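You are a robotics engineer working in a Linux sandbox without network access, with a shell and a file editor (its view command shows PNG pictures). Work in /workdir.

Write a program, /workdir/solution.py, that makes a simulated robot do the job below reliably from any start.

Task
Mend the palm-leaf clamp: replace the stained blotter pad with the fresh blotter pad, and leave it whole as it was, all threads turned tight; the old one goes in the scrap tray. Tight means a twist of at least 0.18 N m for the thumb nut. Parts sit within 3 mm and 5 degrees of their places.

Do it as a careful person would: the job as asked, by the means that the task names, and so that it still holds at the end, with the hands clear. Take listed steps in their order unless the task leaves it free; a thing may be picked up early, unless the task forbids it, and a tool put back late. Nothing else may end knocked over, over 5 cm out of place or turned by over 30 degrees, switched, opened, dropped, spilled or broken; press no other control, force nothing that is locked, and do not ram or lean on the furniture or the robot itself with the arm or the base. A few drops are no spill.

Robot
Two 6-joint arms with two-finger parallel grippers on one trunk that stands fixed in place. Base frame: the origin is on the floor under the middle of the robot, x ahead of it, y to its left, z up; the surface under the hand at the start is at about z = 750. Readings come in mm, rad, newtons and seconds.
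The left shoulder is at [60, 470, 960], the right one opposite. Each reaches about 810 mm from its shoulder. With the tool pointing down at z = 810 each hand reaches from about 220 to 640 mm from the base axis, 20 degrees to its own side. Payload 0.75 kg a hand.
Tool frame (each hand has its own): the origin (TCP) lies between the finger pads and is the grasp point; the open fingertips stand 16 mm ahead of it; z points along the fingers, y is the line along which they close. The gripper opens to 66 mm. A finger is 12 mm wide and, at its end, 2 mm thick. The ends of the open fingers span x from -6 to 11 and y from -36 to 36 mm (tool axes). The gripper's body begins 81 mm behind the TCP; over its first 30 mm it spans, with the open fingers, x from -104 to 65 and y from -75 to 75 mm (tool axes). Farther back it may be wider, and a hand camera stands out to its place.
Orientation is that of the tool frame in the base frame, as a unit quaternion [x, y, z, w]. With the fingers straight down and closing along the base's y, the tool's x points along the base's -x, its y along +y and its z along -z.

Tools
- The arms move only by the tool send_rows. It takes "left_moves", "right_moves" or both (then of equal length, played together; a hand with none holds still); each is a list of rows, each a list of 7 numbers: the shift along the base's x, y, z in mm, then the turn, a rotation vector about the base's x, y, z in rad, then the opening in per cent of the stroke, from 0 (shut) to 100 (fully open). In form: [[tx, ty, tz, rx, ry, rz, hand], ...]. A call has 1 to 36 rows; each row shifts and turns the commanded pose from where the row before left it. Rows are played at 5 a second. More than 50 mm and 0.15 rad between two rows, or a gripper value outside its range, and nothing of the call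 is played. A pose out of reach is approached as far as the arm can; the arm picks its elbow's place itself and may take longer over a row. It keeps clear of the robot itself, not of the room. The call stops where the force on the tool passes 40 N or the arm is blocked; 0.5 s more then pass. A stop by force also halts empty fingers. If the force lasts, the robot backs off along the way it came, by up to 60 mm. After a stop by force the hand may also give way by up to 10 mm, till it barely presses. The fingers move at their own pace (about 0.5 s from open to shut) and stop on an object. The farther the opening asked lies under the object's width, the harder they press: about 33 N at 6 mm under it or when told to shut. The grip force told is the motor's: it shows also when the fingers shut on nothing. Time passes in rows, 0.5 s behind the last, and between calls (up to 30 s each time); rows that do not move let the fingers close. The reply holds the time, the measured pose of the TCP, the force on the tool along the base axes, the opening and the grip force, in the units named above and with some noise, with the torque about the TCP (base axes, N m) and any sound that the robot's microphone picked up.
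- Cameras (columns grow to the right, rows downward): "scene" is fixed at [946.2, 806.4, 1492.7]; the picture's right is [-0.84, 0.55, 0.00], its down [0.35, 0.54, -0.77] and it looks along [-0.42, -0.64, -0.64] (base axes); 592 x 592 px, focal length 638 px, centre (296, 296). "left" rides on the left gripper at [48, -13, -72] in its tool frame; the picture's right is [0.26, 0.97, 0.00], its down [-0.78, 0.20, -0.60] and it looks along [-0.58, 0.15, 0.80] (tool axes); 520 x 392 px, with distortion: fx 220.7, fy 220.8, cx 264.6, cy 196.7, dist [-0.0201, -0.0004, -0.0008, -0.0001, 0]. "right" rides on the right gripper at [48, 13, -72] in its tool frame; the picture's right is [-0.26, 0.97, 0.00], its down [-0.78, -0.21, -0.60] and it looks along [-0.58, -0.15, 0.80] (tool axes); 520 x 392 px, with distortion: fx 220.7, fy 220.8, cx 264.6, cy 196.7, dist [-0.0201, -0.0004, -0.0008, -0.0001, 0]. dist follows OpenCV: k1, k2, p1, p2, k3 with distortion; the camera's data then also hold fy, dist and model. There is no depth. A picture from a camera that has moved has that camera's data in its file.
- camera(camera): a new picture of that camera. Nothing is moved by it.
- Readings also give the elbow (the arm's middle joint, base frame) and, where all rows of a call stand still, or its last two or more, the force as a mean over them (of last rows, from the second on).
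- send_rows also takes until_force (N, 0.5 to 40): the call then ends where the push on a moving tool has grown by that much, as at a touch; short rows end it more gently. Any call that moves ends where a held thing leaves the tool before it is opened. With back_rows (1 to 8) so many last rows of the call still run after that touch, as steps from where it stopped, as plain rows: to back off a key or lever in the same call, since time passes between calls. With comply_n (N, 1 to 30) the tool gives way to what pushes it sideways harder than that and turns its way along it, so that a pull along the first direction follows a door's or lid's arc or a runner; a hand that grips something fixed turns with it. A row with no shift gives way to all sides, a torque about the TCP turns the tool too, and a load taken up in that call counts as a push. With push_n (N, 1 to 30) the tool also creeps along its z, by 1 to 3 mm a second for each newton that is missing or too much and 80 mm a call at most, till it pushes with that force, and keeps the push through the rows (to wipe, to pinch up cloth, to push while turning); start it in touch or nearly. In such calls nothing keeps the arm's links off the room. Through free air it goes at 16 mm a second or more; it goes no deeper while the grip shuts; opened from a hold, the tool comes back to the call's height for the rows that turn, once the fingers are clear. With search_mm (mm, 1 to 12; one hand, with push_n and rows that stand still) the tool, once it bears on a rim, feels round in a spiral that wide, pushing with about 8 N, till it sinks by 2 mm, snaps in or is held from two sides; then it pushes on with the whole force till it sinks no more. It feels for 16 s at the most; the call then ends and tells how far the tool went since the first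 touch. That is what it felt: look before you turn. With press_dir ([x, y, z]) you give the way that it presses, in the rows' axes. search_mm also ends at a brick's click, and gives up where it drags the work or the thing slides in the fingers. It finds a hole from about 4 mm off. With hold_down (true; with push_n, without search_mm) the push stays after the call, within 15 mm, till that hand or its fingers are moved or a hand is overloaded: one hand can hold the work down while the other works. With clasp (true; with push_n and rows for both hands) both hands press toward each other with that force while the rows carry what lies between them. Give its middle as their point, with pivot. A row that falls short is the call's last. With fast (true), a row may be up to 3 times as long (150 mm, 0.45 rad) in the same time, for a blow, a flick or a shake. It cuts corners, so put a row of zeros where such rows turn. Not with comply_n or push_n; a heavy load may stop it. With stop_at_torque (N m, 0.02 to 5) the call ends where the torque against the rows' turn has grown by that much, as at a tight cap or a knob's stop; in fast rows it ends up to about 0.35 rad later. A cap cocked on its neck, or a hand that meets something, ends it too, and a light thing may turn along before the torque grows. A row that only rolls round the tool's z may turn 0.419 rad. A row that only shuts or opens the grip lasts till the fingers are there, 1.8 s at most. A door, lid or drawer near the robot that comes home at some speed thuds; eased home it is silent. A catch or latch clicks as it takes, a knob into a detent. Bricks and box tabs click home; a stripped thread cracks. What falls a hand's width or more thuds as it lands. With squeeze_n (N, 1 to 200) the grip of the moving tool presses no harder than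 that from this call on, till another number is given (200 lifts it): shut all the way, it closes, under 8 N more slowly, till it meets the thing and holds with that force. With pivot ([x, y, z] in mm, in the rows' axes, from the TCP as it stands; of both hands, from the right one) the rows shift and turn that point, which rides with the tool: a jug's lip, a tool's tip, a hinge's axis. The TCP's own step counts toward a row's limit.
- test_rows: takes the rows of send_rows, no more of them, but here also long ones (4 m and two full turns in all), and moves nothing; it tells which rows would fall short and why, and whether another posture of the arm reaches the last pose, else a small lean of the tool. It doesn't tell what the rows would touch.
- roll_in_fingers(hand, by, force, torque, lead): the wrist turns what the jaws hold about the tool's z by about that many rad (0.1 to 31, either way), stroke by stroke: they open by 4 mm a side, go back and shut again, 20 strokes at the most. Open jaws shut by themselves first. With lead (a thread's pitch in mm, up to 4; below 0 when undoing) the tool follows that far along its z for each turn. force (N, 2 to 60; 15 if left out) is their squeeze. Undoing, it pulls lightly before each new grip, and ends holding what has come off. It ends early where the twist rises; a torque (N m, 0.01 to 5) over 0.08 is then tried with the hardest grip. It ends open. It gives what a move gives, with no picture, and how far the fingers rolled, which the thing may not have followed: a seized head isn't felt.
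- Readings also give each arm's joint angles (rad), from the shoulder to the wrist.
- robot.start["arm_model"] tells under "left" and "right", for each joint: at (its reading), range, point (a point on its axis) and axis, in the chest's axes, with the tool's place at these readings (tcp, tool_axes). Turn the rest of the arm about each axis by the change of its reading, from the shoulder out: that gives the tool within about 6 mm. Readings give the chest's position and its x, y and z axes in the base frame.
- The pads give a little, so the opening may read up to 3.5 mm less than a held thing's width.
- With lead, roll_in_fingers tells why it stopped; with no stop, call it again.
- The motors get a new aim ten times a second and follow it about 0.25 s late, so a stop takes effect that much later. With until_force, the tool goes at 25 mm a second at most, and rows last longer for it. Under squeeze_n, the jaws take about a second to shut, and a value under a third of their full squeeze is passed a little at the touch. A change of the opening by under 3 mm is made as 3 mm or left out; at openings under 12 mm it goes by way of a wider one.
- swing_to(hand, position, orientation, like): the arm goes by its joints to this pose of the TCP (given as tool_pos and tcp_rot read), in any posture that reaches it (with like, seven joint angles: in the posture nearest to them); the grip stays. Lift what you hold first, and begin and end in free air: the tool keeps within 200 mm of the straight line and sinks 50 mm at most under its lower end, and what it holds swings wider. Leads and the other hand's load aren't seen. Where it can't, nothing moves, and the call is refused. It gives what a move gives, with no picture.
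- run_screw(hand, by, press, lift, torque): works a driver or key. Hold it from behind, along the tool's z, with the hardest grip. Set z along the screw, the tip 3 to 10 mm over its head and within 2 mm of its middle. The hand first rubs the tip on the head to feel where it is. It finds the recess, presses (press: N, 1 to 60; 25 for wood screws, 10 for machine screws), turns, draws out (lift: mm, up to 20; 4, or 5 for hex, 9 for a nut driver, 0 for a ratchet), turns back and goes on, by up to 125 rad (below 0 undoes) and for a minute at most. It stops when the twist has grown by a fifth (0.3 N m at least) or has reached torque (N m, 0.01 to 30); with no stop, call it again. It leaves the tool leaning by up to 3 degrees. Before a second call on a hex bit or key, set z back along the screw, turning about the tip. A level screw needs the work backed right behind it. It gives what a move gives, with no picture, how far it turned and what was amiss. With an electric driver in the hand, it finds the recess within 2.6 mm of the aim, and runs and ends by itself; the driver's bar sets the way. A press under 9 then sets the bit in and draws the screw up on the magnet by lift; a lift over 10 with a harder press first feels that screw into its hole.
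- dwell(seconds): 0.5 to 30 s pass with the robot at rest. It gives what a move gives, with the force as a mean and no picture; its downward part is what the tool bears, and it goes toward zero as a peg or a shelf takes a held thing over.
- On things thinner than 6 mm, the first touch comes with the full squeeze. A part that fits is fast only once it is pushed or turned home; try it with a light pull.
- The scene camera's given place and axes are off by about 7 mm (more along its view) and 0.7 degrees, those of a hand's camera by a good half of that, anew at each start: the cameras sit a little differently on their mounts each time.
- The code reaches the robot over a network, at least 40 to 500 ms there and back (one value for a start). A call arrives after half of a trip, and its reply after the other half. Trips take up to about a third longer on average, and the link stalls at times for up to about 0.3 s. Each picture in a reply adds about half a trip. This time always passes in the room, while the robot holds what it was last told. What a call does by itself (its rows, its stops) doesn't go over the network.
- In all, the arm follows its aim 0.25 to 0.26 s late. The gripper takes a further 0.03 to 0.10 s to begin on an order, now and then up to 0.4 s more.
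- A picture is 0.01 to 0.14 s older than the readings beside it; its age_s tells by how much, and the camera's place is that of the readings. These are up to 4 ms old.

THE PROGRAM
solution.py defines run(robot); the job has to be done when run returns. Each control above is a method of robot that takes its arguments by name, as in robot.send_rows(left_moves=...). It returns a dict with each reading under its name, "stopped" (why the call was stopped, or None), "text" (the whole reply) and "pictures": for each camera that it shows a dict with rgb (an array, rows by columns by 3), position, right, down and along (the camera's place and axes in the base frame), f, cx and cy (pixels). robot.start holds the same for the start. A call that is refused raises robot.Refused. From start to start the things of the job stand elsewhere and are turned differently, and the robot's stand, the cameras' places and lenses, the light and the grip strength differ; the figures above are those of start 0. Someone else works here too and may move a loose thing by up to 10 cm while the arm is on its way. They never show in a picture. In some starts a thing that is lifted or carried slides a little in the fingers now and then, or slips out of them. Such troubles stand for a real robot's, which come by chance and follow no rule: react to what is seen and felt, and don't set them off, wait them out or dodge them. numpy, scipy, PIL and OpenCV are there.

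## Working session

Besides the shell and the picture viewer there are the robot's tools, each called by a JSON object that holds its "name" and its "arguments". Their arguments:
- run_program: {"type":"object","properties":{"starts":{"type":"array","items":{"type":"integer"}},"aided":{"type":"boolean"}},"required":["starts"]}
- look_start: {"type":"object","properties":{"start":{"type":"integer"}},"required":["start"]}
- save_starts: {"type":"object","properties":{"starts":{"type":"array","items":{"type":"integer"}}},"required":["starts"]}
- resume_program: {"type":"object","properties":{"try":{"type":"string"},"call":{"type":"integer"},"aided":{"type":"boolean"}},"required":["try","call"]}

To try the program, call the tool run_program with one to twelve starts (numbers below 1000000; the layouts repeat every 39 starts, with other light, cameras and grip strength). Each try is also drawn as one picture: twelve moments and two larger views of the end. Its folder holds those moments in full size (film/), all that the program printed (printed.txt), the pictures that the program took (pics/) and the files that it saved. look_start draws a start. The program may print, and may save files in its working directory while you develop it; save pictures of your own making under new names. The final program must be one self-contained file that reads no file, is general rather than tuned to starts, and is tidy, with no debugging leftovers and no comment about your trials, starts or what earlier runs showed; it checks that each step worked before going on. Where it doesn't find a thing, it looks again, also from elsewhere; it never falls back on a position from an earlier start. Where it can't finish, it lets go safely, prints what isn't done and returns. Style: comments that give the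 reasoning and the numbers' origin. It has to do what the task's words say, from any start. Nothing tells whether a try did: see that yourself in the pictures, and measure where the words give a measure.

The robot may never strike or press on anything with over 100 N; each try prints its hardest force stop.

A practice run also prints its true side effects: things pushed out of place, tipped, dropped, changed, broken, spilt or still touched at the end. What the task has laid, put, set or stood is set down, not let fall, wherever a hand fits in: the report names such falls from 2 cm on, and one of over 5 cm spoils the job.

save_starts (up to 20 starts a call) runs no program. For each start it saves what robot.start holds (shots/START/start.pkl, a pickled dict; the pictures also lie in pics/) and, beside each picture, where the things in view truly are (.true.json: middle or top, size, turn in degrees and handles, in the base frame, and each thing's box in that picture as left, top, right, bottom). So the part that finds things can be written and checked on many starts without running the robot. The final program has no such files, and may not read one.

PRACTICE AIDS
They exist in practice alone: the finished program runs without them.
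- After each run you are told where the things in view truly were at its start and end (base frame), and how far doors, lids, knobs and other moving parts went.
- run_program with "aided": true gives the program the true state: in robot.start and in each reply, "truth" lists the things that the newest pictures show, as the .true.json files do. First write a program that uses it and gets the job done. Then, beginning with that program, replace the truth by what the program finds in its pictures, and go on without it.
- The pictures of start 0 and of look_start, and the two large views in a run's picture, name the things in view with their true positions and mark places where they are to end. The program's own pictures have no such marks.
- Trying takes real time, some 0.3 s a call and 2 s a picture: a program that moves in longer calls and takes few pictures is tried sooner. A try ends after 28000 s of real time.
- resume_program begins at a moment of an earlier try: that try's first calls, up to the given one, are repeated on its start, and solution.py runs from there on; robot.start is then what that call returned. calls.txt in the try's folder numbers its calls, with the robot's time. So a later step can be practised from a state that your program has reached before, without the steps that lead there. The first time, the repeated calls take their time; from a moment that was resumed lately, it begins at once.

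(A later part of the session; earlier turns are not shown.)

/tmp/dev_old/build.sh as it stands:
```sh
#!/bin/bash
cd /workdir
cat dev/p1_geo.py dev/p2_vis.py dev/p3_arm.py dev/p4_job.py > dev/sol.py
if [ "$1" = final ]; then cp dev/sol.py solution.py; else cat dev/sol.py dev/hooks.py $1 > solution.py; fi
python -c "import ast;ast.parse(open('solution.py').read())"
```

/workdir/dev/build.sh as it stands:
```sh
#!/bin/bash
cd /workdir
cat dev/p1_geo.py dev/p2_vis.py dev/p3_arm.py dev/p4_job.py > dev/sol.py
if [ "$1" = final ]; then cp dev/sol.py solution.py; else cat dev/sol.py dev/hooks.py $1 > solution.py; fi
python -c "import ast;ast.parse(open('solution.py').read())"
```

```bash
cd /workdir && sed -n 1,420p dev/p4_job.py
```

```text
# ---------------------------------------------------------------- the job

# Where a hand looks round from (x, y toward its own side, lean); high enough to pass over the leaflet.
LOOKOUTS = [(330, 130, 0.26), (230, 60, 0.0), (230, 280, 0.0), (420, 200, 0.26), (340, 300, 0.26), (330, 20, 0.26)]
LOOKOUT_HEIGHT = TABLE + 290
# The table in front of the robot, as a grid on which free room is sought.
GRID_X, GRID_Y = np.arange(205, 600, 5.0), np.arange(-450, 455, 5.0)
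LANE = np.array([31, 133])      # half of the room that is kept for a plate
# A post's chamfer catches what is within 1.8 mm, and its shoulder, 9 mm further down, lets pass what is
# within 1 mm.  After three straight tries, aims 1.1 mm to each side are tried.
AIMS = [(0, 0)] * 3 + [(1.1 * np.cos(a), 1.1 * np.sin(a)) for a in 2 * np.pi / 3 * np.array([0, 1, 2, 0.5, 1.5, 2.5])]
# Ways to take a plate, best first: how far short of its middle, the greatest lean and the greatest reach.
# From 20 mm the camera sees both holes; nearer the end the hand reaches farther, or gets past a neighbour.
GRASPS = [(20, 0, 588), (20, 0.3, 580), (40, 0.5, 580), (-15, 0.3, 580), (60, 0.6, 585), (-50, 0.3, 580), (85, 0.7, 592)]
# Ways to take a loose nut, best first: the heading, as a multiple of the arm's own, and the lean.
NUT_GRASPS = sorted(((share, lean) for share in np.arange(-1, 3, 0.5) for lean in (0, 0.25, -0.25, 0.45, -0.5, 0.7)),
                    key=lambda way: abs(way[0] - 0.8) + 4 * abs(way[1]))
# Ways to press on a plate, likewise; the share of the heading counts from straight across the plate.
PRESSES = [(0, 0.0), (0, 0.25), (0, -0.25), (0, 0.45), (0, -0.45), (2, 0.0), (2, 0.25)]
LEANS = (-0.55, 0.8)    # beyond these the hand's back or its camera would come within 20 mm of the table
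TIGHT = 0.25            # N m: the 0.18 asked for and twice the noise of 0.03; the fingers slip at about 0.35
TIGHT_ENOUGH = 0.21     # N m, where they slip sooner
SEAT_STIFFNESS = 0.28   # N m for each rad that a seated nut is turned on
WRIST_FRICTION = 0.08   # N m, till it has been measured
TRIES = 10              # of each step


class Job:
    def __init__(self, robot):
        self.robot = robot
        self.mishaps = (Mishap, robot.Refused, ValueError, cv2.error)       # the last two from a fit gone astray
        self.stained = Plate("stained pad", "green", 50, 10)
        self.fresh = Plate("fresh pad", "white", 50, 10)
        below = [Plate("bottom pad", "white", 50, 10), Plate("dark bundle", "wood", 50, 13)]
        above = [Plate("pale bundle", "yellow", 50, 13), Plate("top pad", "white", 50, 10),
                 Plate("board", "red", 54, 16)]
        self.nuts = [Nut("left nut", POST_AT), Nut("right nut", -POST_AT)]
        for a, b in (self.nuts, (self.fresh, above[1])):
            a.twin, b.twin = b, a
        self.clamp = Clamp(below + [self.stained] + above, list(self.nuts))
        self.tray = Tray("scrap tray", "blue", *TRAY)
        self.placed = [self.clamp, self.tray, self.fresh]       # all that is neither held nor on the clamp
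        self.arms = [Arm(robot, name, self.placed) for name in ("left", "right")]
        self.pile = []                  # the plates that lie on each other, from the table up
        self.lost = None                # a thing that isn't where it was
        self.blocked = None             # the grid, with 1 where the table isn't bare
        self.leaflet = None             # the same, with 1 only where the tall leaflet stands
        self.lanes = []                 # where plates will be passed on, and where they will be piled
        self.shunned = []               # places where something went wrong with a load
        self.failed = []                # poses in which the hand didn't get hold of a loose nut
        self.active = self.arms[0]      # the arm that is out over the table
        self.worker = None              # the arm that handles the plates at the clamp
        self.steps = [("find the clamp, the tray and the fresh pad", self.survey)]
        self.steps += [(f"take the {nut.name} off", self.take_nut_off, nut) for nut in self.nuts]
        self.steps += [(f"take the {plate.name} off", self.pile_up, plate) for plate in above[::-1]]
        self.steps += [("put the stained pad into the scrap tray", self.scrap, self.stained)]
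        self.steps += [(f"put the {plate.name} on", self.put_plate_on, plate) for plate in [self.fresh] + above]
        self.steps += [(f"screw the {nut.name} tight", self.put_nut_on, nut) for nut in self.nuts]
        self.steps += [("look the clamp over", self.finish)]

    # ---- getting about

    def nearest(self, point):
        """The arm whose shoulder is nearer; the left if it is a near thing."""
        return self.arms[0] if point[1] > -12 else self.arms[1]

    def owner(self, nut):
        return self.nearest(self.clamp.at(nut.post, 0, 0)[:3, 3])

    def other(self, arm):
        return self.arms[arm is self.arms[0]]

    def park(self, arm):
        self.travel(arm, hand_pose((230, 330 * arm.side, TABLE + 240), arm.heading / 2))

    def clearance(self, arm, T):
        """The height of the TCP at which hand and load, placed as in T, pass 15 mm over all that is known."""
        points, hand = apply(T, [(x, y, TIP + 4) for x in (-50, 50) for y in (-55, 55)]), apply(T, HAND)
        points[:, 2] = T[2, 3] - TIP - 4
        if arm.held:
            points = np.vstack([points, apply(T @ arm.hold, arm.held.corners())])
        low, high = points.min(0) - 15, points.max(0) + 15
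        lift = TABLE + NUT_HEIGHT - low[2]
        for thing in self.placed:
            if thing.pose is not None:
                box = apply(thing.pose, thing.corners())
                if np.all(box.min(0)[:2] < high[:2]) and np.all(box.max(0)[:2] > low[:2]):
                    lift = max(lift, box[:, 2].max() - low[2])
                over = np.all((hand > box.min(0) - 15)[:, :2] & (hand < box.max(0) + 15)[:, :2], 1)     # where it leans
                lift = np.max(box[:, 2].max() + 15 - hand[over, 2], initial=lift)
        return T[2, 3] + lift

    def travel(self, arm, T):
        """Go round by the corner nearest to the robot and farthest from the leaflet, which stands
        to the clamp's left.  A load is carried low, so that it wouldn't fall far.  Only one arm
        is out at a time; the other waits high up on its own side."""
        if self.active is not arm:
            self.park(self.active)
        self.active = arm
        A = arm.tool()
        route = np.array([A[:2, 3], np.minimum(A[:2, 3], T[:2, 3]), T[:2, 3]])
        marks = np.r_[0, np.cumsum(np.linalg.norm(np.diff(route, axis=0), axis=1) + 1e-6)]
        # For a wide turn of the hand, the shorter way round may lie outside the wrist's range.
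        headings = [arm.outward(P[:3, 3]) + arm.roll(P) for P in (A, T)]
        halfway = between(A, T, 0.5) if np.ptp(headings) < 2.5 else hand_pose(A[:3, 3], np.mean(headings))
        poses = []
        for share in np.linspace(0, 1, int(marks[-1] / 25) + 3):
            poses.append(between(A, halfway, 2 * share) if share < 0.5 else between(halfway, T, 2 * share - 1))
            poses[-1][:2, 3] = [np.interp(share * marks[-1], marks, route[:, k]) for k in (0, 1)]
        needed = [self.clearance(arm, P) for P in poses]
        for k, P in enumerate(poses):
            P[2, 3] = max(needed[max(k - 2, 0):k + 3]) if arm.held else max(*needed, A[2, 3], T[2, 3])
        poses[0][2, 3] = max(poses[0][2, 3], A[2, 3])
        if arm.adrift:
            arm.move(raised(poses[0], 10))
            arm.swing(raised(poses[0], 10))
        arm.move(*poses, T)

    @staticmethod
    def lookout(arm, x, y, lean):
        return hand_pose((x, y * arm.side, LOOKOUT_HEIGHT), 0.0, lean)

    # ---- finding things

    def look_for(self, arm, thing, radius, turn=np.pi / 2, around=None):
        """Look far and wide, but for a nut not at the leaflet, which has pictures of nuts."""
        view = arm.view()
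        if isinstance(thing, Nut) and self.leaflet.any():
            rows, columns = np.nonzero(self.leaflet)
            view.cover(apply(inverse(arm.camera(view)), np.c_[GRID_X[columns], GRID_Y[rows], np.full(len(rows), TABLE)]))
        return arm.locate(thing, radius, turn, view=view, around=around)

    def search(self, thing, arms):
        """Look for the thing from one place after the other, beginning near where it was.  What has
        fallen is hard to tell from the lookouts, so the table is first combed from lower down."""
        def in_view(T):
            return T[:2, 3] + (50, 0) + 300 * T[:2, 2]

        low = [(self.nearest((x, y)), hand_pose((x, y, TABLE + 200), 0.0), 130)
               for x in (STAND[0] + 70, STAND[0] + 180) for y in range(-300, 301, 100) if thing.askew]
        rounds = [[(arm, T, radius) for arm, T, radius in low if self.has_room(arm, T, thing, 15)]]
        rounds += [[(arm, self.lookout(arm, *spot), 250) for spot in LOOKOUTS] for arm in arms]
        for stations in rounds:
            if thing.pose is not None:
                stations.sort(key=lambda station: np.linalg.norm(in_view(station[1]) - thing.pose[:2, 3]))
            for arm, T, radius in stations:
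                self.travel(arm, T)
                if self.look_for(arm, thing, radius, around=in_view(T)):
                    return
        raise Failure(f"the {thing.name} can't be found")

    def calibrate(self, arm):
        """Three views of the clamp from different sides tell the errors of all the arm's joints.
        A view that doesn't bear out the earlier ones throws doubt on those."""
        agreeing = 0
        for back, aside, height, heading in [(60, 30, 210, 0.0), (70, 70, 170, 0.7), (0, 60, 165, 1.0)] * 3:
            point = self.clamp.pose[:3, 3] + (-back, min(aside, 30) if arm.side > 0 else -aside - 30, height)
            self.travel(arm, hand_pose(point, heading * arm.heading))
            agreeing = agreeing + 1 if arm.locate(self.clamp, 60, 0.2, still=agreeing > 0) else 0
            if agreeing >= 3 and heading == 1:
                return
            if not agreeing:
                arm.error, arm.doubt = arm.unseen()
        raise Mishap("the views of the clamp don't agree")

    def survey(self):
        for arm in self.arms:
            views = [arm.view(arm.robot.start["pictures"][arm.name])]
            for share in (0.6, 0.3, 0.0):       # each turn gives the fingers another background
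                arm.swing(hand_pose((260, 250 * arm.side, LOOKOUT_HEIGHT), share * arm.heading, 0.1))
                views.append(arm.view())
            arm.mount = find_mount(views, arm.given_mount)
        self.search(self.clamp, self.arms)
        self.worker = self.nearest(self.clamp.pose[:3, 3])
        self.calibrate(self.worker)
        measured, helper, views = self.clamp.pose, self.other(self.worker), []
        for arm, spots in ((self.worker, (0, 1, 2)), (helper, (5, 1, 0))):
            for spot in spots:
                self.travel(arm, self.lookout(arm, *LOOKOUTS[spot]))
                views.append((arm, arm.view()))
                if arm is helper:
                    arm.locate(self.clamp, 80, 0.25, still=True, view=views[-1][1])
        self.clamp.pose = measured
        self.clamp.place_parts()
        for thing in (self.tray, self.fresh):
            self.search(thing, self.arms[::-1])
        bare = np.max([view.from_above("wood", arm.camera(view), GRID_X, GRID_Y, TABLE) for arm, view in views], 0)
        self.blocked = cv2.morphologyEx((bare <= 0).astype("f4"), cv2.MORPH_OPEN, np.ones((2, 2)))     # knots and glints
        # The leaflet is what lies beyond the bare strip in front, past the clamp's left end.
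        beyond = (GRID_Y[:, None] > self.clamp.pose[1, 3] + BED[0] / 2 + 15) & (np.cumsum(self.blocked == 0, 1) > 6)
        self.leaflet = cv2.morphologyEx(self.blocked * beyond, cv2.MORPH_OPEN, np.ones((7, 7)))
        self.lanes = []
        self.keep_lane(self.passing_spot(self.stained, self.arms, 155))
        self.keep_lane(self.pile_spot(self.stained))

    def keep_lane(self, spot):
        if spot is None:
            raise Mishap("no room for the plates is seen on the table")
        self.lanes.append(spot[:2, 3])

    def free_spot(self, thing, wish, arms, reserved=()):
        """Room for the thing and the fingers: nearest to the wish, in easy reach of these arms, and where
        the gripper's body (75 mm) clears a nut on the clamp (14 mm) and, by 5 mm, the robot's stand.
        What is better avoided, such as the reserved boxes, has a price in mm of way."""
        x, y = np.meshgrid(GRID_X, GRID_Y)
        plate, half = isinstance(thing, Plate), np.array([thing.width, thing.length]) / 2
        cost = np.hypot(x - wish[0], y - wish[1])
        # The hand's side passes over 10 mm of the leaflet's sloping front; at a nut it may lean toward it.
        for grid, size, price in ((self.blocked, half + (20, 12), 3e4), (self.leaflet, half + 10, 1e6),
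                                  (self.leaflet, (65, 105 if plate else 150), 4e3)):
            cost += price * cv2.blur(grid, tuple(2 * (np.array(size) // 5).astype(int) + 1), borderType=cv2.BORDER_REPLICATE)
        boxes = list(reserved) + [(point, (20, 20), 500) for point in self.shunned]
        for other in self.placed:
            if other not in (thing, self.clamp):
                box, nut = apply(other.pose, other.corners())[:, :2], isinstance(other, Nut)
                if nut:
                    box = other.middle()[:2] + np.outer((-1, 1), (NUT_RADIUS, NUT_RADIUS))
                boxes += [(box, (2, 2), np.inf), (box, (6 if nut and plate else 22, 5 if nut else 16), 1500)]
        for box, margin, price in boxes:
            low, high = np.atleast_2d(box).min(0) - half - margin, np.atleast_2d(box).max(0) + half + margin
            cost[(x > low[0]) & (x < high[0]) & (y > low[1]) & (y < high[1])] += price
        least_x = max(265 - arm.stand_gap(hand_pose((260, wish[1], TABLE + 20), arm.heading)) for arm in arms)
        cost[(x > self.clamp.pose[0, 3] - 100) | (x < least_x)] = np.inf
        # The hands in their usual grasp, and the one that holds a plate as it does.
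        P = flat(0, 0, TABLE, np.pi / 2)
        hands = [(arm, hand_pose((0, plate * GRASPS[0][0] * arm.side, TABLE), arm.heading), 0) for arm in arms]
        hands += [(arm, self.placing(arm, P), 6) for arm in arms if plate and arm.held]
        for arm, T, slack in hands:
            wrist = T[:3, 3] - WRIST * T[:3, 2] - arm.shoulder
            reach = np.hypot(np.hypot(x + wrist[0], y + wrist[1]), wrist[2])
            cost[(reach > EASY_REACH + slack) | (reach < LEAST_REACH - 1 - slack)] = np.inf
        best = np.unravel_index(cost.argmin(), cost.shape)
        return pose(p=(x[best], y[best], 0)) @ P if cost[best] < 6000 else None

    @staticmethod
    def reserve(lanes):
        """For each lane the plate's own room, and that of the fingers at its middle."""
        return [(lane, margin, price) for lane in lanes for margin, price in ((LANE, 3000), ((51, 45), 150))]

    def passing_spot(self, plate, arms, back=140):
        """As far toward the helper's side as the worker reaches, and if there is room, midway between
        the stand and the tray: the two arms may disagree by over 10 mm."""
        return self.free_spot(plate, (self.clamp.pose[0, 3] - back, -95 * self.worker.side), arms)

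    def pile_spot(self, plate):
        """In line with the passing spot, and with room for the nuts between the two."""
        wish = self.lanes[0] + (0, (LENGTH + 100) * self.worker.side)
        return self.free_spot(plate, wish, [self.worker], self.reserve(self.lanes[:1]))

    def nut_spot(self, arm, nut):
        """In reach of the arm that will put it on, at the end of a lane, and not where a plate would
        land that slipped on its way from the posts."""
        owner, side = self.owner(nut), self.worker.side
        wish = self.lanes[1] + (0, 18 * np.sign(nut.post) - 168 * side)
        if owner is not self.worker:
            wish = self.lanes[0] - (0, 160 * side)
        landing = self.clamp.pose[:2, 3], (120, 130), 300
        return self.free_spot(nut, wish, [arm, owner], self.reserve(self.lanes) + [landing])

    def tipping_spot(self, arm, nut):
        """Where the hand has room to lean fully either way."""
        for aside in (0, 30, -30, 60, -60, 100, 150):
            for back in (140, 130, 120, 110, 170, 200):
                spot = self.free_spot(nut, self.clamp.pose[:2, 3] + (-back, aside * arm.side), [arm])
                if spot is not None and all(self.has_room(arm, nut.grasp(arm.heading, lean, spot), nut, 10) for lean in LEANS):
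                    return spot
        return None

    def has_room(self, arm, G, thing, spare=0):
        """Whether the open hand can get to G, and there is clear of all but the thing, with so much to
        spare at its sides.  The last 4 mm of the fingers may come close to what the thing lies on."""
        points = apply(G, HAND + spare * np.sign(HAND) * (1, 1, 0))[HAND[:, 2] < TIP - 4]
        rows = np.searchsorted(GRID_Y[:-1], points[:, 1] - 10)
        columns = np.searchsorted(GRID_X[:-1], points[:, 0] - 0.35 * (points[:, 2] - TABLE))
        return (points[:, 2].min() > TABLE - 2 and not self.leaflet[rows, columns].any()
                and not any(other.meets(points).any() for other in arm.others(thing))
                and arm.reaches(G) and arm.stand_gap(G) > spare)

    def see(self, arm, thing):
        """Look at a thing from where the hand stands; someone may have moved it by 100 mm."""
        if not (arm.locate(thing) or self.look_for(arm, thing, 130)):
            self.lost = thing
            raise Mishap(f"the {thing.name} isn't where it was")

    def close_in(self, arm, thing, hover, within):
        """Bring the hand to hover(), which depends on the thing's pose, looking again at each stage."""
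        for attempt in range(7):
            near = attempt > 0 and arm.miss(hover())[0] < 15 and apart(arm.tool(), hover())[1] < 0.2
            if near:
                arm.aim(hover(), within)
            else:
                self.travel(arm, raised(hover(), 45))
            self.see(arm, thing)
            aside, above = arm.miss(hover())
            if near and aside < 2 * within and abs(above) < 2.5:
                return
        raise arm.astray(f"the hand doesn't come to rest over the {thing.name}")

    # ---- carrying

    def strike_off(self, thing):
        for group in (self.clamp.plates, self.clamp.nuts, self.placed, self.pile):
            if thing in group:
                group.remove(thing)

    def lift(self, arm, thing):
        self.strike_off(thing)
        arm.held, arm.hold = thing, inverse(arm.tool()) @ thing.pose
        arm.hold[1, 3] = 0.0        # the fingers centre it
        arm.rise(max(15, self.clearance(arm, arm.tool()) - arm.tool()[2, 3]), 5.0, touch=True)
        if arm.push() < -HELD_FAST - 5:
            arm.held, self.lost = None, thing
            raise Mishap(f"the {thing.name} is held fast")
        arm.check_hold()

    def placing(self, arm, P):
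        """The hand's pose that puts what it holds at P; a plate, which way round suits the arm."""
        turns = (0, np.pi) if isinstance(arm.held, Plate) else (0,)
        return max([P @ flat(0, 0, 0, turn) @ inverse(arm.hold) for turn in turns], key=lambda T: arm.side * T[1, 0])

    def set_down(self, arm, P, mark=None):
        """Lay the held thing at P, or at P in the frame of a mark that is looked at on the way."""
        thing, gap = arm.held, mark.height + 3 if mark else 12.0
        if P is None:
            raise Failure(f"there is no room on the table for the {thing.name}")

        def place():
            return P if mark is None else mark.pose @ P

        def hover():
            return raised(self.placing(arm, place()), gap)

        if mark:    # from straight above the load would hide it
            self.travel(arm, pose(p=(-100, 0, 15)) @ hover())
            self.see(arm, mark)
        self.travel(arm, raised(hover(), 15))
        arm.check_hold()
        arm.aim(hover(), 2.0)
        if mark:
            self.see(arm, mark)
        arm.come_down(hover(), gap + 1.5, touch=True)
        thing.rest, thing.pose = place()[2, 3], arm.held_pose()
        if thing.pose[2, 3] > thing.rest + 8:       # the thinnest thing that may be under it has 10 mm
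            raise Mishap(f"the {thing.name} doesn't get down")
        arm.release(thing)
        thing.askew &= isinstance(thing, Nut)       # a nut may topple, and has yet to be seen upright
        if not thing.askew:
            thing.pose = flat(*thing.pose[:2, 3], thing.rest, yaw_of(thing.pose))
        self.placed.append(thing)
        arm.withdraw()
        self.shunned.append(thing.pose[:2, 3])
        self.see(arm, thing)
        self.shunned.pop()

    def put_on_pile(self, arm):
        plate, top = arm.held, self.pile[-1] if self.pile else None
        self.set_down(arm, raised(top.pose, top.height) if top else self.pile_spot(plate))
        self.pile.append(plate)

    def put_aside(self, arm):
        """Lay the held thing on a free spot; a nut as nearly upright as the hand can lean."""
        thing = arm.held
        if isinstance(thing, Plate):
            spot = self.passing_spot(thing, [arm])
            return self.put_on_pile(arm) if spot is None and arm is self.worker else self.set_down(arm, spot)
        lean = np.clip(np.arctan2(-arm.hold[0, 2], -arm.hold[2, 2]), *LEANS)
        spot = None if arm.held_pose()[2, 2] > 0.95 and -0.3 < lean < 0.62 else self.tipping_spot(arm, thing)
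        P = self.nut_spot(arm, thing) if spot is None else spot
        if P is not None:
            while thing.askew and abs(lean) > 0.1 and not self.has_room(arm, thing.grasp(arm.heading, lean, P), thing):
                lean *= 0.8
            tipped = hand_pose(np.zeros(3), arm.heading, lean) @ arm.hold
            P = pose(p=P[:3, 3] - (*apply(tipped, 8 * UP)[:2], thing.foot(tipped))) @ tipped
        self.set_down(arm, P)

    # ---- plates

    def plate_grasp(self, arm, plate, P, ways=GRASPS, spare=0):
        """Where the hand takes the plate if it lies at P, or None if there is no way to.  The fingertips
        stay well over what the plate lies on; leaning, their corner dips by 7 mm x sine."""
        heading = yaw_of(P) + np.pi * np.round((0.85 * arm.heading - yaw_of(P)) / np.pi)
        for offset, most, reach in ways:
            point = P[:3, 3] - offset * np.array([np.cos(heading), np.sin(heading), 0])
            G = arm.leaning(point + 0.4 * plate.height * UP, heading, TIP, most, reach)
            if G is not None and P[2, 2] > 0.7:
                G = P @ inverse(flat(*P[:3, 3], yaw_of(P))) @ raised(G, 7 * np.hypot(*G[:2, 2]))
                if P[2, 3] > TABLE + POST_TOP or plate in self.clamp.plates or self.has_room(arm, G, plate, spare):
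                    return G
        return None

    def pull_clear(self, arm, plate, lead):
        """Where the fingers can't get round a plate, they press on it and pull it sideways, by as much as
        they need and the soft arm's lead.  The hand stands across the plate and leans to where there is room."""
        heading = (yaw_of(plate.pose) % np.pi) - np.pi / 2
        across = np.array([np.cos(heading), np.sin(heading), 0])

        def hover(turn, lean):
            sine, cosine = np.abs(plate.pose[2, 1:3]) + 1e-6
            point = plate.middle() + (min(plate.width / sine, plate.height / cosine) / 2 + 8) * UP
            return hand_pose(point, heading + turn * arm.heading, lean, TIP)

        def frees(way):
            P = flat(*(plate.middle() + way * across)[:2], TABLE, yaw_of(plate.pose))
            return self.plate_grasp(arm, plate, P, spare=4) is not None

        press = next((way for spare in (20, 10, 0) for way in PRESSES if self.has_room(arm, hover(*way), plate, spare)), None)
        if press is None:
            self.lost = plate
            raise Mishap(f"the hand can't get at the {plate.name}")
        self.travel(arm, raised(hover(*press), 45))
        arm.locate(plate)       # from here the fingers may hide too much of it, and the last sight will do
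        if self.plate_grasp(arm, plate, plate.pose, spare=1) is not None:       # the other arm had misjudged it
            return
        arm.come_down(hover(*press))
        toward_lane = 30 * np.sign(self.clamp.pose[0, 3] - 140 - plate.pose[0, 3])
        way = next(filter(frees, sorted(range(-65, 70, 10), key=abs)), toward_lane)
        arm.wipe((way + np.sign(way) * lead) * across)
        arm.rise(60, touch=True)
        self.find_again(plate)
```

```bash
cd /workdir && sed -n 421,870p dev/p4_job.py
```

```text
    def take_plate(self, arm, plate):
        gap = 0.6 * plate.height + 4.5      # hovering so, the fingertips are 4.5 mm over the plate
        ways = list(GRASPS)

        def grasp():
            """A way that has once failed isn't gone back to, or the hand might waver between two."""
            self.clamp.place_parts()
            while ways and self.plate_grasp(arm, plate, plate.pose, ways[:1], -1) is None:
                ways.pop(0)
            if not ways:
                raise Mishap(f"the {arm.name} hand can't get round the {plate.name}")
            return self.plate_grasp(arm, plate, plate.pose, ways, -1)

        for lead in (20, 20, 30, 30):
            if plate in self.placed and self.plate_grasp(arm, plate, plate.pose, spare=1) is None:
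                self.pull_clear(arm, plate, lead)
        self.close_in(arm, self.clamp if plate in self.clamp.plates else plate, lambda: raised(grasp(), gap), 1.0)
        # Too deep, the fingers would take the plate below as well; they may still sink as they shut.
        margin = 0.4 * plate.height - 2
        for _ in range(5):
            arm.come_down(raised(grasp(), gap), gap)
            aside, above = arm.miss(grasp())
            if aside < 2.5 and abs(above) < margin:
                arm.grip(plate)
                if arm.miss(grasp())[1] > -margin - 0.3:
                    return self.lift(arm, plate)
                arm.fingers(STROKE)
        raise arm.astray(f"the fingers don't come to rest beside the {plate.name}")

    def bring_near(self, arm, plate):
        """Lay the plate where this arm can take it in the best way, if it doesn't lie so.  Before that, one
        that has fallen is laid flat, and nuts that it has pushed into the lanes are put back."""
        if plate.askew:
            helper = self.nearest(plate.middle())
            self.take_plate(helper, plate)
            self.put_aside(helper)
        for nut in self.nuts:
            if nut in self.placed and np.any(np.all(np.abs(nut.middle()[:2] - self.lanes) < LANE + 10, 1)):
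                self.stand_up(nut)
        if self.plate_grasp(arm, plate, plate.pose, GRASPS[:1]) is None:
            helper = self.nearest(plate.middle())
            self.take_plate(helper, plate)
            self.set_down(helper, self.passing_spot(plate, [arm, helper]))

    def sight_posts(self, arm, hover):
        """What the hand holds hides the posts, so they are sighted beforehand, from the very pose in
        which it will be put on.  Gives the arm's joint errors as they are there."""
        last = None
        for attempt in range(6):
            if attempt == 0 or arm.miss(hover())[0] > 15:
                self.travel(arm, raised(hover(), 30))
            else:
                arm.move(raised(hover(), 8), hover(), step=8.0)
            view = arm.view()
            if not arm.locate(self.clamp, view=view):
                self.see(arm, self.clamp)
                continue
            self.clamp.pose = on_posts(view, arm.camera(view), self.clamp)
            read = arm.forward(view.joints) @ inverse(arm.forward(view.joints + arm.error)) @ self.clamp.pose
            posts = apply(read, [(x, 0, POST_TOP) for x in self.clamp.bare_posts()])
            if last is not None and np.abs(posts - last)[:, :2].max() < 1.0:
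                return arm.error.copy()
            last = posts
        raise Mishap("the posts aren't seen clearly")

    def holes_height(self, arm):
        """Look at the held plate: how high its underside is at the higher of its holes, over the table."""
        arm.check_hold()
        return apply(inverse(self.clamp.pose) @ arm.held_pose(), [(-POST_AT, 0, 0), (POST_AT, 0, 0)])[:, 2].max()

    def put_on_posts(self, arm, plate):
        """Come down from just over the posts; the plate's height then tells whether they have gone in.
        A post that rubs tips the plate in the fingers till it wedges, so it is levelled stage by stage."""
        def target(height, offset=(0, 0)):
            return self.placing(arm, self.clamp.at(*offset, height))

        seat = self.clamp.top()
        self.travel(arm, target(POST_TOP + 15))
        for offset in AIMS:
            if not arm.check_hold():
                raise Mishap(f"the {plate.name} isn't made out in the fingers")
            arm.aim(target(POST_TOP + 5, offset), 0.8)
            arm.come_down(target(POST_TOP + 5, offset), 11.0, touch=True)
            before, height = POST_TOP - 0.5, self.holes_height(arm)
            while seat + 2.5 < height < before - 2:
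                arm.move(target(max(height - 13, seat - 2), offset), step=4.0, touch=True)
                before, height = height, self.holes_height(arm)
            if height < seat + 4:
                break
            arm.rise(POST_TOP + 18 - height, 5.0, touch=True)
        else:
            raise Mishap(f"the {plate.name} doesn't go onto the posts")
        arm.release(plate)
        self.clamp.plates.append(plate)
        self.clamp.place_parts()
        arm.withdraw()
        if not arm.locate(self.clamp):
            self.lost = plate
            raise Mishap(f"the {plate.name} isn't seen in its place")

    # ---- nuts

    def turning(self, arm, nut):
        """The two headings between which the hand turns the nut, lower one first, and its lean.
        Upright it rolls by half turns.  At a far post it leans outward, which holds for a quarter turn."""
        point = self.clamp.at(nut.post, 0, POST_TOP + NUT_HEIGHT)[:3, 3]
        if arm.leaning(point, arm.heading, NUT_DEPTH, 0.0) is not None:
            return arm.heading - np.pi / 2, arm.heading + np.pi / 2, 0.0
        outward = arm.outward(point)
        T = arm.leaning(point, outward + np.pi / 4, NUT_DEPTH, 0.6, EASY_REACH + 4)
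        if T is None:
            raise Failure(f"the {nut.name} is out of reach")
        return outward - np.pi / 4, outward + np.pi / 4, np.arccos(-T[2, 2])

    def turn(self, arm, T, P, angle):
        """Turn the hand from the pose T about the axis of a nut at P."""
        count = int(abs(angle) / (0.4 if upright(T) else 0.13)) + 1
        arm.sweep([turned(T, P[:3, 3], a) for a in np.linspace(0, angle, count + 1)])

    def grip_nut(self, arm, nut, heading, lean):
        """With the open fingers beside the nut: a grip off its axis would drag the clamp about."""
        for within in np.linspace(1.2, 2.0, 8):
            self.see(arm, nut)
            G = nut.grasp(heading, lean)
            aside, above = arm.miss(G)
            if aside < within and abs(above) < 2.8:
                return arm.grip(nut)
            if aside > 9:
                break
            arm.come_down(G)
        raise arm.astray(f"the fingers don't come to rest beside the {nut.name}")

    def approach_nut(self, arm, nut, heading, lean):
        def hover():
            if nut in self.placed and not self.has_room(arm, nut.grasp(heading, lean), nut, -2):
                raise Mishap(f"the {nut.name} has moved to where the hand has no room")
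            return raised(nut.grasp(heading, lean), 6)

        self.close_in(arm, nut, hover, 1.5)
        arm.come_down(hover(), 6)
        self.grip_nut(arm, nut, heading, lean)

    def stroke(self, arm, nut, start, end, lean):
        """Turn the gripped nut from one heading to the other."""
        self.turn(arm, nut.grasp(start, lean), nut.pose, end - start)
        if not arm.grips(nut):
            raise Mishap(f"the fingers have slid off the {nut.name}")
        nut.turns += (end - start) / (2 * np.pi)
        nut.rest = self.clamp.nut_height(nut)

    def new_grip(self, arm, nut, start, end, lean):
        """Open, turn back from the end of a stroke to its start, and grip again."""
        arm.fingers(nut.width + 22)
        self.turn(arm, nut.grasp(end, lean), nut.pose, start - end)
        self.grip_nut(arm, nut, start, lean)

    def comes_off(self, arm, limit=HELD_FAST):
        """Pull ever harder, by some 3 N a step: the soft arm rises only if no thread holds the nut.
        From about 13 N on, the clamp would shift on the table."""
        before = arm.tool()
        for lead in np.arange(1.0, 18):
            arm.move(raised(before, lead), touch=True)
            if arm.miss(before)[1] > 3.5:
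                return True
            if arm.push() < -limit:
                break
        arm.move(before, touch=True)
        arm.relax()
        return False

    def unscrew(self, arm, nut):
        """Turns beyond the thread's end do no harm, but a pull on a fast nut drags the clamp."""
        low, high, lean = self.turning(arm, nut)
        self.clamp.place_parts()
        self.approach_nut(arm, nut, low, lean)
        due = max(THREAD_TURNS, nut.turns) + 0.49
        for _ in range(int((THREAD_TURNS + 4) * 2 * np.pi / (high - low))):
            self.stroke(arm, nut, low, high, lean)
            if nut.turns > due:
                before = arm.tool()
                if self.comes_off(arm, HELD_FAST + 2 * (nut.turns - THREAD_TURNS)):     # the arm may be a stiff one
                    nut.pose = arm.tool() @ inverse(before) @ nut.pose
                    return self.lift(arm, nut)
                due = nut.turns + 0.99
            self.new_grip(arm, nut, low, high, lean)
        raise Mishap(f"the {nut.name} doesn't come off")

    def take_nut(self, arm, nut, lean=None):
        """Take a loose nut, with this lean if one is given, from whichever side has room.  One that has
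        toppled is taken across its axis, with the lean from which the hand can tip it up farthest."""
        choices = [[(share * arm.heading, slant if lean is None else lean) for share, slant in NUT_GRASPS]]
        axis = nut.pose[:3, 2]
        if axis[2] < 0.95:
            toward = np.arctan2(axis[1], axis[0]) if axis[2] > -0.95 else arm.heading
            half_turns = np.round((arm.heading - toward) / np.pi)
            tip = np.arccos(axis[2]) * (-1) ** half_turns
            best = np.clip(np.mean(LEANS) - tip / 2, *LEANS)
            slants = sorted(np.r_[best, -0.3, 0.0, 0.25, 0.45], key=lambda slant: abs(slant - best))
            choices.insert(0, [(toward + np.pi * half_turns, slant) for slant in slants])
        for way, spare in ((way, spare) for ways in choices for spare in (6, 1) for way in ways):
            G = nut.grasp(*way)
            if all(np.any(np.greater(apart(G, T), (8, 0.1))) for T in self.failed) and self.has_room(arm, G, nut, spare):
                self.failed.append(G)
                self.approach_nut(arm, nut, *way)
                self.failed = []
                return self.lift(arm, nut)
        self.lost, self.failed = nut, []        # so it is looked at anew, and moved to a better place
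        raise Mishap(f"the hand can't get at the {nut.name}")

    def stand_up(self, nut):
        """Bring a fallen nut upright onto a free spot.  Tipped to within 39 degrees, it drops onto its
        collar; from upside down that takes two goes, by way of its rim."""
        for _ in range(6):
            arm, stood = self.nearest(nut.pose[:3, 3]), nut.pose[2, 2] > 0.95
            self.take_nut(arm, nut)
            self.put_aside(arm)
            if arm.locate(nut, 30) and stood and nut.pose[2, 2] > 0.95:
                nut.askew, nut.rest, nut.pose = False, TABLE, flat(*nut.pose[:2, 3], TABLE, 0.0)
                return
        raise Mishap(f"the {nut.name} doesn't stand up")

    def start_thread(self, arm, nut):
        """Take the nut to its post, press it on lightly and turn it, till a pull shows that the thread has it."""
        low, high, lean = self.turning(arm, nut)

        def over_post():
            return nut.grasp(high, lean, self.clamp.at(nut.post, 0, POST_TOP + 5))

        error = self.sight_posts(arm, over_post)
        self.take_nut(arm, nut, lean)
        arm.error = error
        for offset in AIMS:
            self.travel(arm, raised(over_post(), 15))
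            if not arm.check_hold():
                raise Mishap(f"the {nut.name} isn't made out in the fingers")
            P = self.clamp.at(nut.post + offset[0], offset[1], POST_TOP + 5)
            T = pose(p=(P - over_post() @ arm.hold)[:3, 3]) @ over_post()
            arm.aim(T, 0.9)
            arm.come_down(T, 8.5, touch=True)
            self.turn(arm, raised(T, -8.5), P, low - high)
            if not self.comes_off(arm):
                break
        else:
            raise Mishap(f"the {nut.name} doesn't take its thread")
        arm.held = None
        nut.turns = THREAD_TURNS - (high - low) / (2 * np.pi)
        self.clamp.nuts.append(nut)
        self.clamp.place_parts()
        self.new_grip(arm, nut, high, low, lean)

    def tighten(self, arm, nut):
        """Run the gripped nut down by quarter turns.  What the wrist reads while it runs freely is
        friction; what it reads beyond that is the twist, which is brought up in ever shorter steps
        till two readings agree, or till it grows no more because the fingers slip."""
        low, high, lean = self.turning(arm, nut)
        readings, most = [], 0.0
        for _ in range(int((THREAD_TURNS + 3) * 2 * np.pi / (high - low))):
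            heading, twists = high, [0.0] * 3
            while heading > low + 1e-3:
                step = (TIGHT - most) / SEAT_STIFFNESS * (2 if nut.turns > 0.7 else 1)
                step = min(np.clip(step, 0.15, np.pi / 2), heading - low)
                self.stroke(arm, nut, heading, heading - step, lean)
                heading -= step
                readings.append(arm.torque())
                twists.append(readings[-1] - (np.median(readings[:12]) if len(readings) > 8 else WRIST_FRICTION))
                most = max(*twists[-2:], 0.7 * most)
                slipping = np.mean(twists[-4:]) > TIGHT_ENOUGH and twists[-1] < twists[-4] + 0.02
                if min(twists[-2:]) > TIGHT or slipping:
                    return
            self.new_grip(arm, nut, high, low, lean)
        raise Mishap(f"the {nut.name} doesn't get tight")

    # ---- the steps; each begins with empty hands and goes on from wherever a mishap has left things

    def take_nut_off(self, nut):
        if nut in self.clamp.nuts:
            self.unscrew(self.owner(nut), nut)
            self.put_aside(self.owner(nut))
        elif nut.askew:
            self.stand_up(nut)

    def pile_up(self, plate):
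        self.bring_near(self.worker, plate)
        self.take_plate(self.worker, plate)
        self.put_on_pile(self.worker)

    def in_tray(self, plate):
        corners = apply(inverse(self.tray.pose) @ plate.pose, plate.corners())
        return np.all(np.abs(corners) < (TRAY[0] / 2, TRAY[1] / 2, TRAY[2]))

    def scrap(self, plate):
        if not self.in_tray(plate):
            arm = self.nearest(self.tray.pose[:3, 3])
            self.bring_near(arm, plate)
            self.take_plate(arm, plate)
            self.set_down(arm, pose(p=(0, 0, TRAY_FLOOR)), self.tray)
        if not self.in_tray(plate):
            raise Mishap(f"the {plate.name} doesn't lie in the tray")

    def put_plate_on(self, plate):
        arm = self.worker
        if plate not in self.clamp.plates:
            self.bring_near(arm, plate)
            error = self.sight_posts(arm, lambda: self.plate_grasp(arm, plate, self.clamp.at(0, 0, POST_TOP + 5)))
            self.take_plate(arm, plate)
            arm.error = error
            self.put_on_posts(arm, plate)

    def put_nut_on(self, nut):
        arm = self.owner(nut)
        if nut.askew or nut.turns >= THREAD_TURNS:      # it may have fallen, even onto its post
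            self.take_nut_off(nut)
        if nut in self.clamp.nuts:
            self.approach_nut(arm, nut, *self.turning(arm, nut)[1:])
        else:
            self.start_thread(arm, nut)
        self.tighten(arm, nut)
        arm.release(nut)
        nut.turns = 0.0
        self.see(arm, nut)
        if nut.pose[2, 3] > self.clamp.nut_height(nut) + 2.5:
            nut.turns = (nut.pose[2, 3] - self.clamp.nut_height(nut)) / PITCH
            self.take_nut_off(nut)
            raise Mishap(f"the {nut.name} jammed before it was down")
        arm.withdraw()

    def finish(self):
        self.travel(self.worker, hand_pose(self.clamp.pose[:3, 3] + (-60, 30 * self.worker.side, 210), 0.0))
        self.see(self.worker, self.clamp)
        self.park(self.worker)

    # ---- mishaps

    def look_round(self, things):
        """Look for the things round where they were: from where the hand is, and then from two sides
        of the first one.  Gives those that aren't seen."""
        arm, (x, y) = self.active, things[0].pose[:2, 3]
        x = np.clip(x - 60, STAND[0] + 70, self.clamp.pose[0, 3] - 110)
        for station in (None, (70 * arm.side, arm.heading), (0, 0.0)):
            if things and station:
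                self.travel(arm, hand_pose((x, y + station[0], TABLE + 200), station[1]))
            things = [thing for thing in things if not self.look_for(arm, thing, 130, np.pi / 2 if thing.askew else 0.3)]
        return things

    def on_post(self, thing, P, within=7):
        P = inverse(self.clamp.pose) @ P
        return (isinstance(thing, Nut) and P[2, 2] > 0.97 and abs(P[2, 3] - POST_TOP + 3) < within
                and np.hypot(P[0, 3] - thing.post, P[1, 3]) < within)

    def find_again(self, thing):
        """A part that has fallen onto its posts is left there.  Elsewhere it may have pushed others about;
        one that it hides is looked for when its turn comes."""
        if isinstance(thing, (Plate, Nut)):
            self.strike_off(thing)
            thing.askew = True
        self.lost = thing
        if self.look_round([thing]):
            arm = self.nearest(thing.pose[:3, 3])
            self.search(thing, [arm, self.other(arm)])
        if self.on_post(thing, thing.pose, 25):     # only a close look tells
            arm = self.owner(thing)
            self.travel(arm, raised(thing.grasp(*self.turning(arm, thing)[1:]), 40))
            self.see(arm, thing)
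        self.lost = None
        P = inverse(self.clamp.pose) @ thing.pose
        if self.on_post(thing, thing.pose):
            thing.askew = False
            self.clamp.nuts.append(thing)
        elif isinstance(thing, Plate) and P[2, 2] > 0.999 and np.all(np.abs(P[:3, 3] - self.clamp.top() * UP) < (9, 9, 5)):
            thing.askew = False
            self.clamp.plates.append(thing)
        elif thing.askew:
            others = [other for other in self.nuts + self.pile[-1:] if other in self.placed
                      and np.all(np.abs(other.middle() - thing.middle())[:2] < (120, (thing.length + other.length) / 2 + 60))]
            self.placed.append(thing)
            for other in others and self.look_round(others):
                if isinstance(other, Nut):
                    other.askew = True
                    self.look_round([other])
        self.clamp.place_parts()

    def empty_hands(self):
        arm = self.active
        arm.fingers(arm.opening)        # gives the fingers time to shut on nothing
        if arm.held and arm.grips(arm.held) and not self.on_post(arm.held, arm.held_pose()):     # the thread may have it
            self.shunned.append(arm.held_pose()[:2, 3])
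            arm.rise(30, 5.0, touch=True)
            self.put_aside(arm)
        else:
            if arm.held:
                arm.held.pose, self.lost, arm.held = arm.held_pose(), arm.held, None
            arm.fingers(STROKE)
            arm.rise(60)

    def recover(self):
        """Get back to empty hands, with every thing's place known."""
        lost = self.lost
        if lost and self.active.held:       # the mark that a load was bound for
            self.lost = None
        self.empty_hands()
        for thing in {self.lost, lost} - {None}:
            self.find_again(thing)

    def give_up(self):
        """Put down what is held, on a free spot or else where the hand stands, and take the hand away."""
        arm = self.active
        for way_out in (self.empty_hands, lambda: arm.held and self.lower(arm), lambda: self.park(arm)):
            try:
                way_out()
            except (Failure, *self.mishaps) as trouble:
                print(f"On the way out: {trouble}.")

    @staticmethod
    def lower(arm):
        while arm.held_pose()[2, 3] > TABLE + 3 and arm.push() < BLOCKED:
            arm.rise(-8, touch=True)
        arm.release(arm.held)
        arm.withdraw()

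    def attempt(self, step, *things):
        for count in range(TRIES):
            try:
                if count:
                    self.recover()
                return step(*things)
            except self.mishaps as mishap:
                print(f"Trying again: {mishap}.")
        raise Failure(f"{TRIES} tries weren't enough")

    def work(self):
        try:
            while self.steps:
                self.attempt(*self.steps[0][1:])
                self.steps.pop(0)
        except Failure as failure:
            print(f"Giving up: {failure}.  Not done: " + "; ".join(step[0] for step in self.steps) + ".")
            self.give_up()


def run(robot):
    Job(robot).work()
```

```bash
cd /workdir && cat dev/hooks.py && dev/build.sh
```

```text
# ======== DEV HOOKS
import pickle as _pk, copy as _cp, time as _tm, os as _os, traceback as _tb
np.set_printoptions(precision=2,suppress=True,linewidth=250)
_LOG=[]; _LAG=[]; _S=dict(truth=None,n=0,match=[],job=None,pic=None,f=None,extra=0)
_bp=print
def _d(*a):
    if _S['f'] is None: _S['f']=open('dbg.txt','w')
    _bp(*a,file=_S['f'],flush=True)
def print(*a):
    _d('!!!',f"#{_S['n']}",*a); _bp(f"#{_S['n']}",*[str(x).replace('Trying again: ','').replace('arm was stopped (stopped in row','row')[:85] for x in a])
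_NAMES={'clamp':'clamp bed','stained pad':'stained blotter pad','fresh pad':'fresh blotter pad','top pad':'blotter pad','pale bundle':'pale leaf bundle','board':'clamp board','scrap tray':'scrap tray','left nut':'thumb nut','right nut':'thumb nut'}
class _Rob:
    def __init__(s,r): s.r=r; s.start=r.start; s.Refused=r.Refused
    def __getattr__(s,n):
        def f(**k):
            d=getattr(s.r,n)(**k); _S['n']+=1
            if n=='camera':
                _S['truth']=d.get('truth'); p=dict(d['pictures'][k['camera']]); p['rgb']=cv2.imencode('.png',p['rgb'])[1]; _S['pic']=p
            else: _S['t']=d.get('t')
            if d.get('stopped'): _d('   STOP',_S['n'],d['stopped'][:90])
            for l in d.get('text','').split('\n'):
                if 'sound' in l or 'heard' in l or 'short' in l or 'reach' in l: _d('   SOUND',_S['n'],l[:200])
            return d
        return f
def _true(thing,near=None):
    c=[t for t in _S['truth'] or [] if t['name']==_NAMES.get(thing.name) and 'centre' in t]
    if not c: return None
    if near is not None: c.sort(key=lambda t:np.linalg.norm(np.array(t['centre'])-near))
    return c[0]
def _tt(thing,near):
    t=_true(thing,near); return '' if t is None else f"true {t['centre']} {t['yaw']} {t['tilt']}"
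_match=match
def match(view,thing,place,x,prior,expected=None):
    r=_match(view,thing,place,x,prior,expected); _S['match'].append((round(float(r[2]),2),int(r[0]@prior@r[0]))); return r
_locate=Arm.locate
def locate(self,thing,radius=15.,turn=.12,still=False,view=None,around=None):
    view=view or self.view(); _S['match']=[]; st=_pk.dumps((self,thing)); t0=_tm.process_time()
    ok=_locate(self,thing,radius,turn,still,view,around)
    _LOG.append(dict(kind='locate',n=_S['n'],pic=_S['pic'],state=st,args=(radius,turn,still),around=around,ok=ok,truth=_S['truth'],gap=view.gap,joints=view.joints,pose=thing.pose))
    P=thing.pose
    _d(f"  #{_S['n']} see {self.name[0]} {thing.name}",'still' if still else '','askew' if thing.askew else '',sorted(_S['match'])[::-1][:2],'OK' if ok else 'FAIL',
      *([] if P is None else [P[:3,3].round(1),round(np.degrees(yaw_of(P)),1)]),_tt(thing,None if P is None else P[:3,3]),'err',np.degrees(self.error).round(2),f'{_tm.process_time()-t0:.1f}s')
    return ok
Arm.locate=locate
_check=Arm.check_hold
def check_hold(self):
    _S['match']=[]; st=_pk.dumps((self,self.held)); H=self.hold; ok=None
    try:
        ok=_check(self); return ok
    finally:
        _LOG.append(dict(kind='hold',n=_S['n'],pic=_S['pic'],state=st,truth=_S['truth'],gap=self.gap(),joints=self.read_joints(),hold=self.hold))
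        x=untwist(inverse(H)@self.hold); P=self.held_pose(); c=apply(P,(0,0,self.held.height/2))
        _d(f"  #{_S['n']} hold {self.held.name}",_S['match'],'OK' if ok else 'FAIL','gap',self.gap(),'moved',x[:3].round(1),np.degrees(x[3:]).round(1),'at',c.round(1),'tilt',np.degrees(P[:2,2]).round(1),_tt(self.held,c))
Arm.check_hold=check_hold
_fo=Arm.follow
def follow(self,path,noise=None,settle=False):
    j0=self.read_joints(); num=self.lag.numbers.copy(); d0=self.drag.copy()
    try: _fo(self,path,noise,settle)
    finally:
        _LAG.append(dict(n=_S['n'],arm=self.name,start=j0,path=np.array(path)-self.error,end=self.read_joints(),cmd=self.read_joints(self.command),noise=noise,settle=settle,drag=self.drag.copy(),drag0=d0,F=self.reply[self.name+'_ft_force'],
            num=num,lever=self.lever(path[-1]),held=self.held and self.held.name,adrift=self.adrift))
        T=self.forward(path[-1]); R=self.tool()
        _d(f"     #{_S['n']} {'down' if settle else 'move'}{'' if noise else '*'}",self.name[0],T[:3,3].round(0),'miss',(R[:3,3]-T[:3,3]).round(1),np.degrees(rotvec(R[:3,:3]@T[:3,:3].T)).round(1),'F',self.reply[self.name+'_ft_force'],'r',int(self.stretch(T)))
Arm.follow=follow
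_sw=Arm.sweep
def sweep(self,poses):
    _sw(self,poses); T=self.tool()
    _d(f"     #{_S['n']} sweep",(T[:3,3]-poses[-1][:3,3]).round(1),np.degrees(rotvec(T[:3,:3]@poses[-1][:3,:3].T)).round(1),'F',self.reply[self.name+'_ft_force'],'Mz',self.reply[self.name+'_moment'][2],'gap',self.gap())
Arm.sweep=sweep
_gr=Arm.grip
def grip(self,thing):
    b=self.tool()[:3,3]
    try: _gr(self,thing)
    finally: _d(f"     #{_S['n']} grip",thing.name,'gap',self.gap(),'force',self.reply[self.name+'_grip_force'],'moved',(self.tool()[:3,3]-b).round(1))
Arm.grip=grip
def _gs(self):
    d=dict(self.__dict__); d.pop('robot',None); d['reply']={k:v for k,v in d['reply'].items() if k not in('pictures','truth','text','arm_model')}; return d
Arm.__getstate__=_gs
Job.__getstate__=lambda s:{k:v for k,v in s.__dict__.items() if k not in('robot','mishaps')}
def _wrap(name):
    f=getattr(Job,name)
    def g(self,*a,**k):
        _d(f"#{_S['n']} t={_S.get('t')} {name}",[getattr(x,'name','') for x in a if hasattr(x,'name')])
        if name=='recover': _pk.dump((self,_S['n'],True),open(f"ck_{_S['n']}.pkl",'wb'))
        r=f(self,*a,**k)
        if name=='survey': cv2.imwrite('map.png',cv2.resize((255*self.blocked).astype('u1'),None,fx=4,fy=4,interpolation=0))
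        if name=='find_again': _d('   TRUTH',[(t['name'],t['centre'],t.get('yaw'),t.get('tilt')) for t in _S['truth'] or [] if 'centre' in t])
        return r
    g.__name__=name; setattr(Job,name,g)
for _n in 'pull_clear look_round stand_up survey search calibrate take_plate set_down sight_posts put_on_posts unscrew start_thread tighten take_nut recover find_again empty_hands give_up'.split():
    if hasattr(Job,_n): _wrap(_n)
_att=Job.attempt
def attempt(self,step,*things):
    _d(f"=== #{_S['n']} t={_S.get('t')} STEP",self.steps[0][0]); _pk.dump((self,_S['n'],False),open(f"ck_{_S['n']}.pkl",'wb')); _att(self,step,*things)
Job.attempt=attempt
_co=Job.comes_off
def comes_off(self,arm,*a):
    b=arm.tool()[:3,3]; r=_co(self,arm,*a); _d('     pull',r,(arm.tool()[:3,3]-b).round(1),'grip',arm.reply[arm.name+'_grip_force']); return r
Job.comes_off=comes_off
_op=on_posts
def on_posts(view,camera,clamp):
    P=_op(view,camera,clamp); _d('     posts',(untwist(inverse(clamp.pose)@P)[[0,1,5]]*[1,1,57.3]).round(2),P[:2,3].round(1),round(np.degrees(yaw_of(P)),2)); return P
_CK=None
def _run(robot,orig=run):
    if _CK is None: return orig(robot)
    import base64,zlib
    job,_S['n'],rec=_pk.loads(zlib.decompress(base64.b64decode(_CK)))
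    job.robot=robot; job.mishaps=(Mishap,robot.Refused,ValueError,cv2.error); job.__dict__.setdefault('failed',[])
    for a in job.arms: a.robot=robot
    _patch(job)
    if rec:
        step,*things=job.steps[0][1:]; first=[1]
        def again(*things):
            if first: first.pop(); raise Mishap('resumed')
            return step(*things)
        name=job.steps[0][0]; _att(job,again,*things) if _S.get('safe',0) else None
        if not _S.get('safe',0):
            try: _att(job,again,*things)
            except Failure as f: print('FAILURE',f); return job.give_up()
        job.steps.pop(0)
    job.work()
def _patch(job): pass
def run(robot):
    import sys,types
    m=types.ModuleType('sol'); m.__dict__.update(globals()); sys.modules['sol']=m
    for c in (Arm,Thing,Tray,Plate,Nut,Clamp,Job,View,Lag): c.__module__='sol'
    try: _run(_Rob(robot))
    except Exception:
        _d(_tb.format_exc()); _bp(_tb.format_exc()[-500:])
    finally: _pk.dump(_LOG,open('log.pkl','wb')); _pk.dump(_LAG,open('lag.pkl','wb')); _d('END',_S.get('t'),_tm.process_time()); _bp('END',_S.get('t'))
Job.look_over=Job.finish
```

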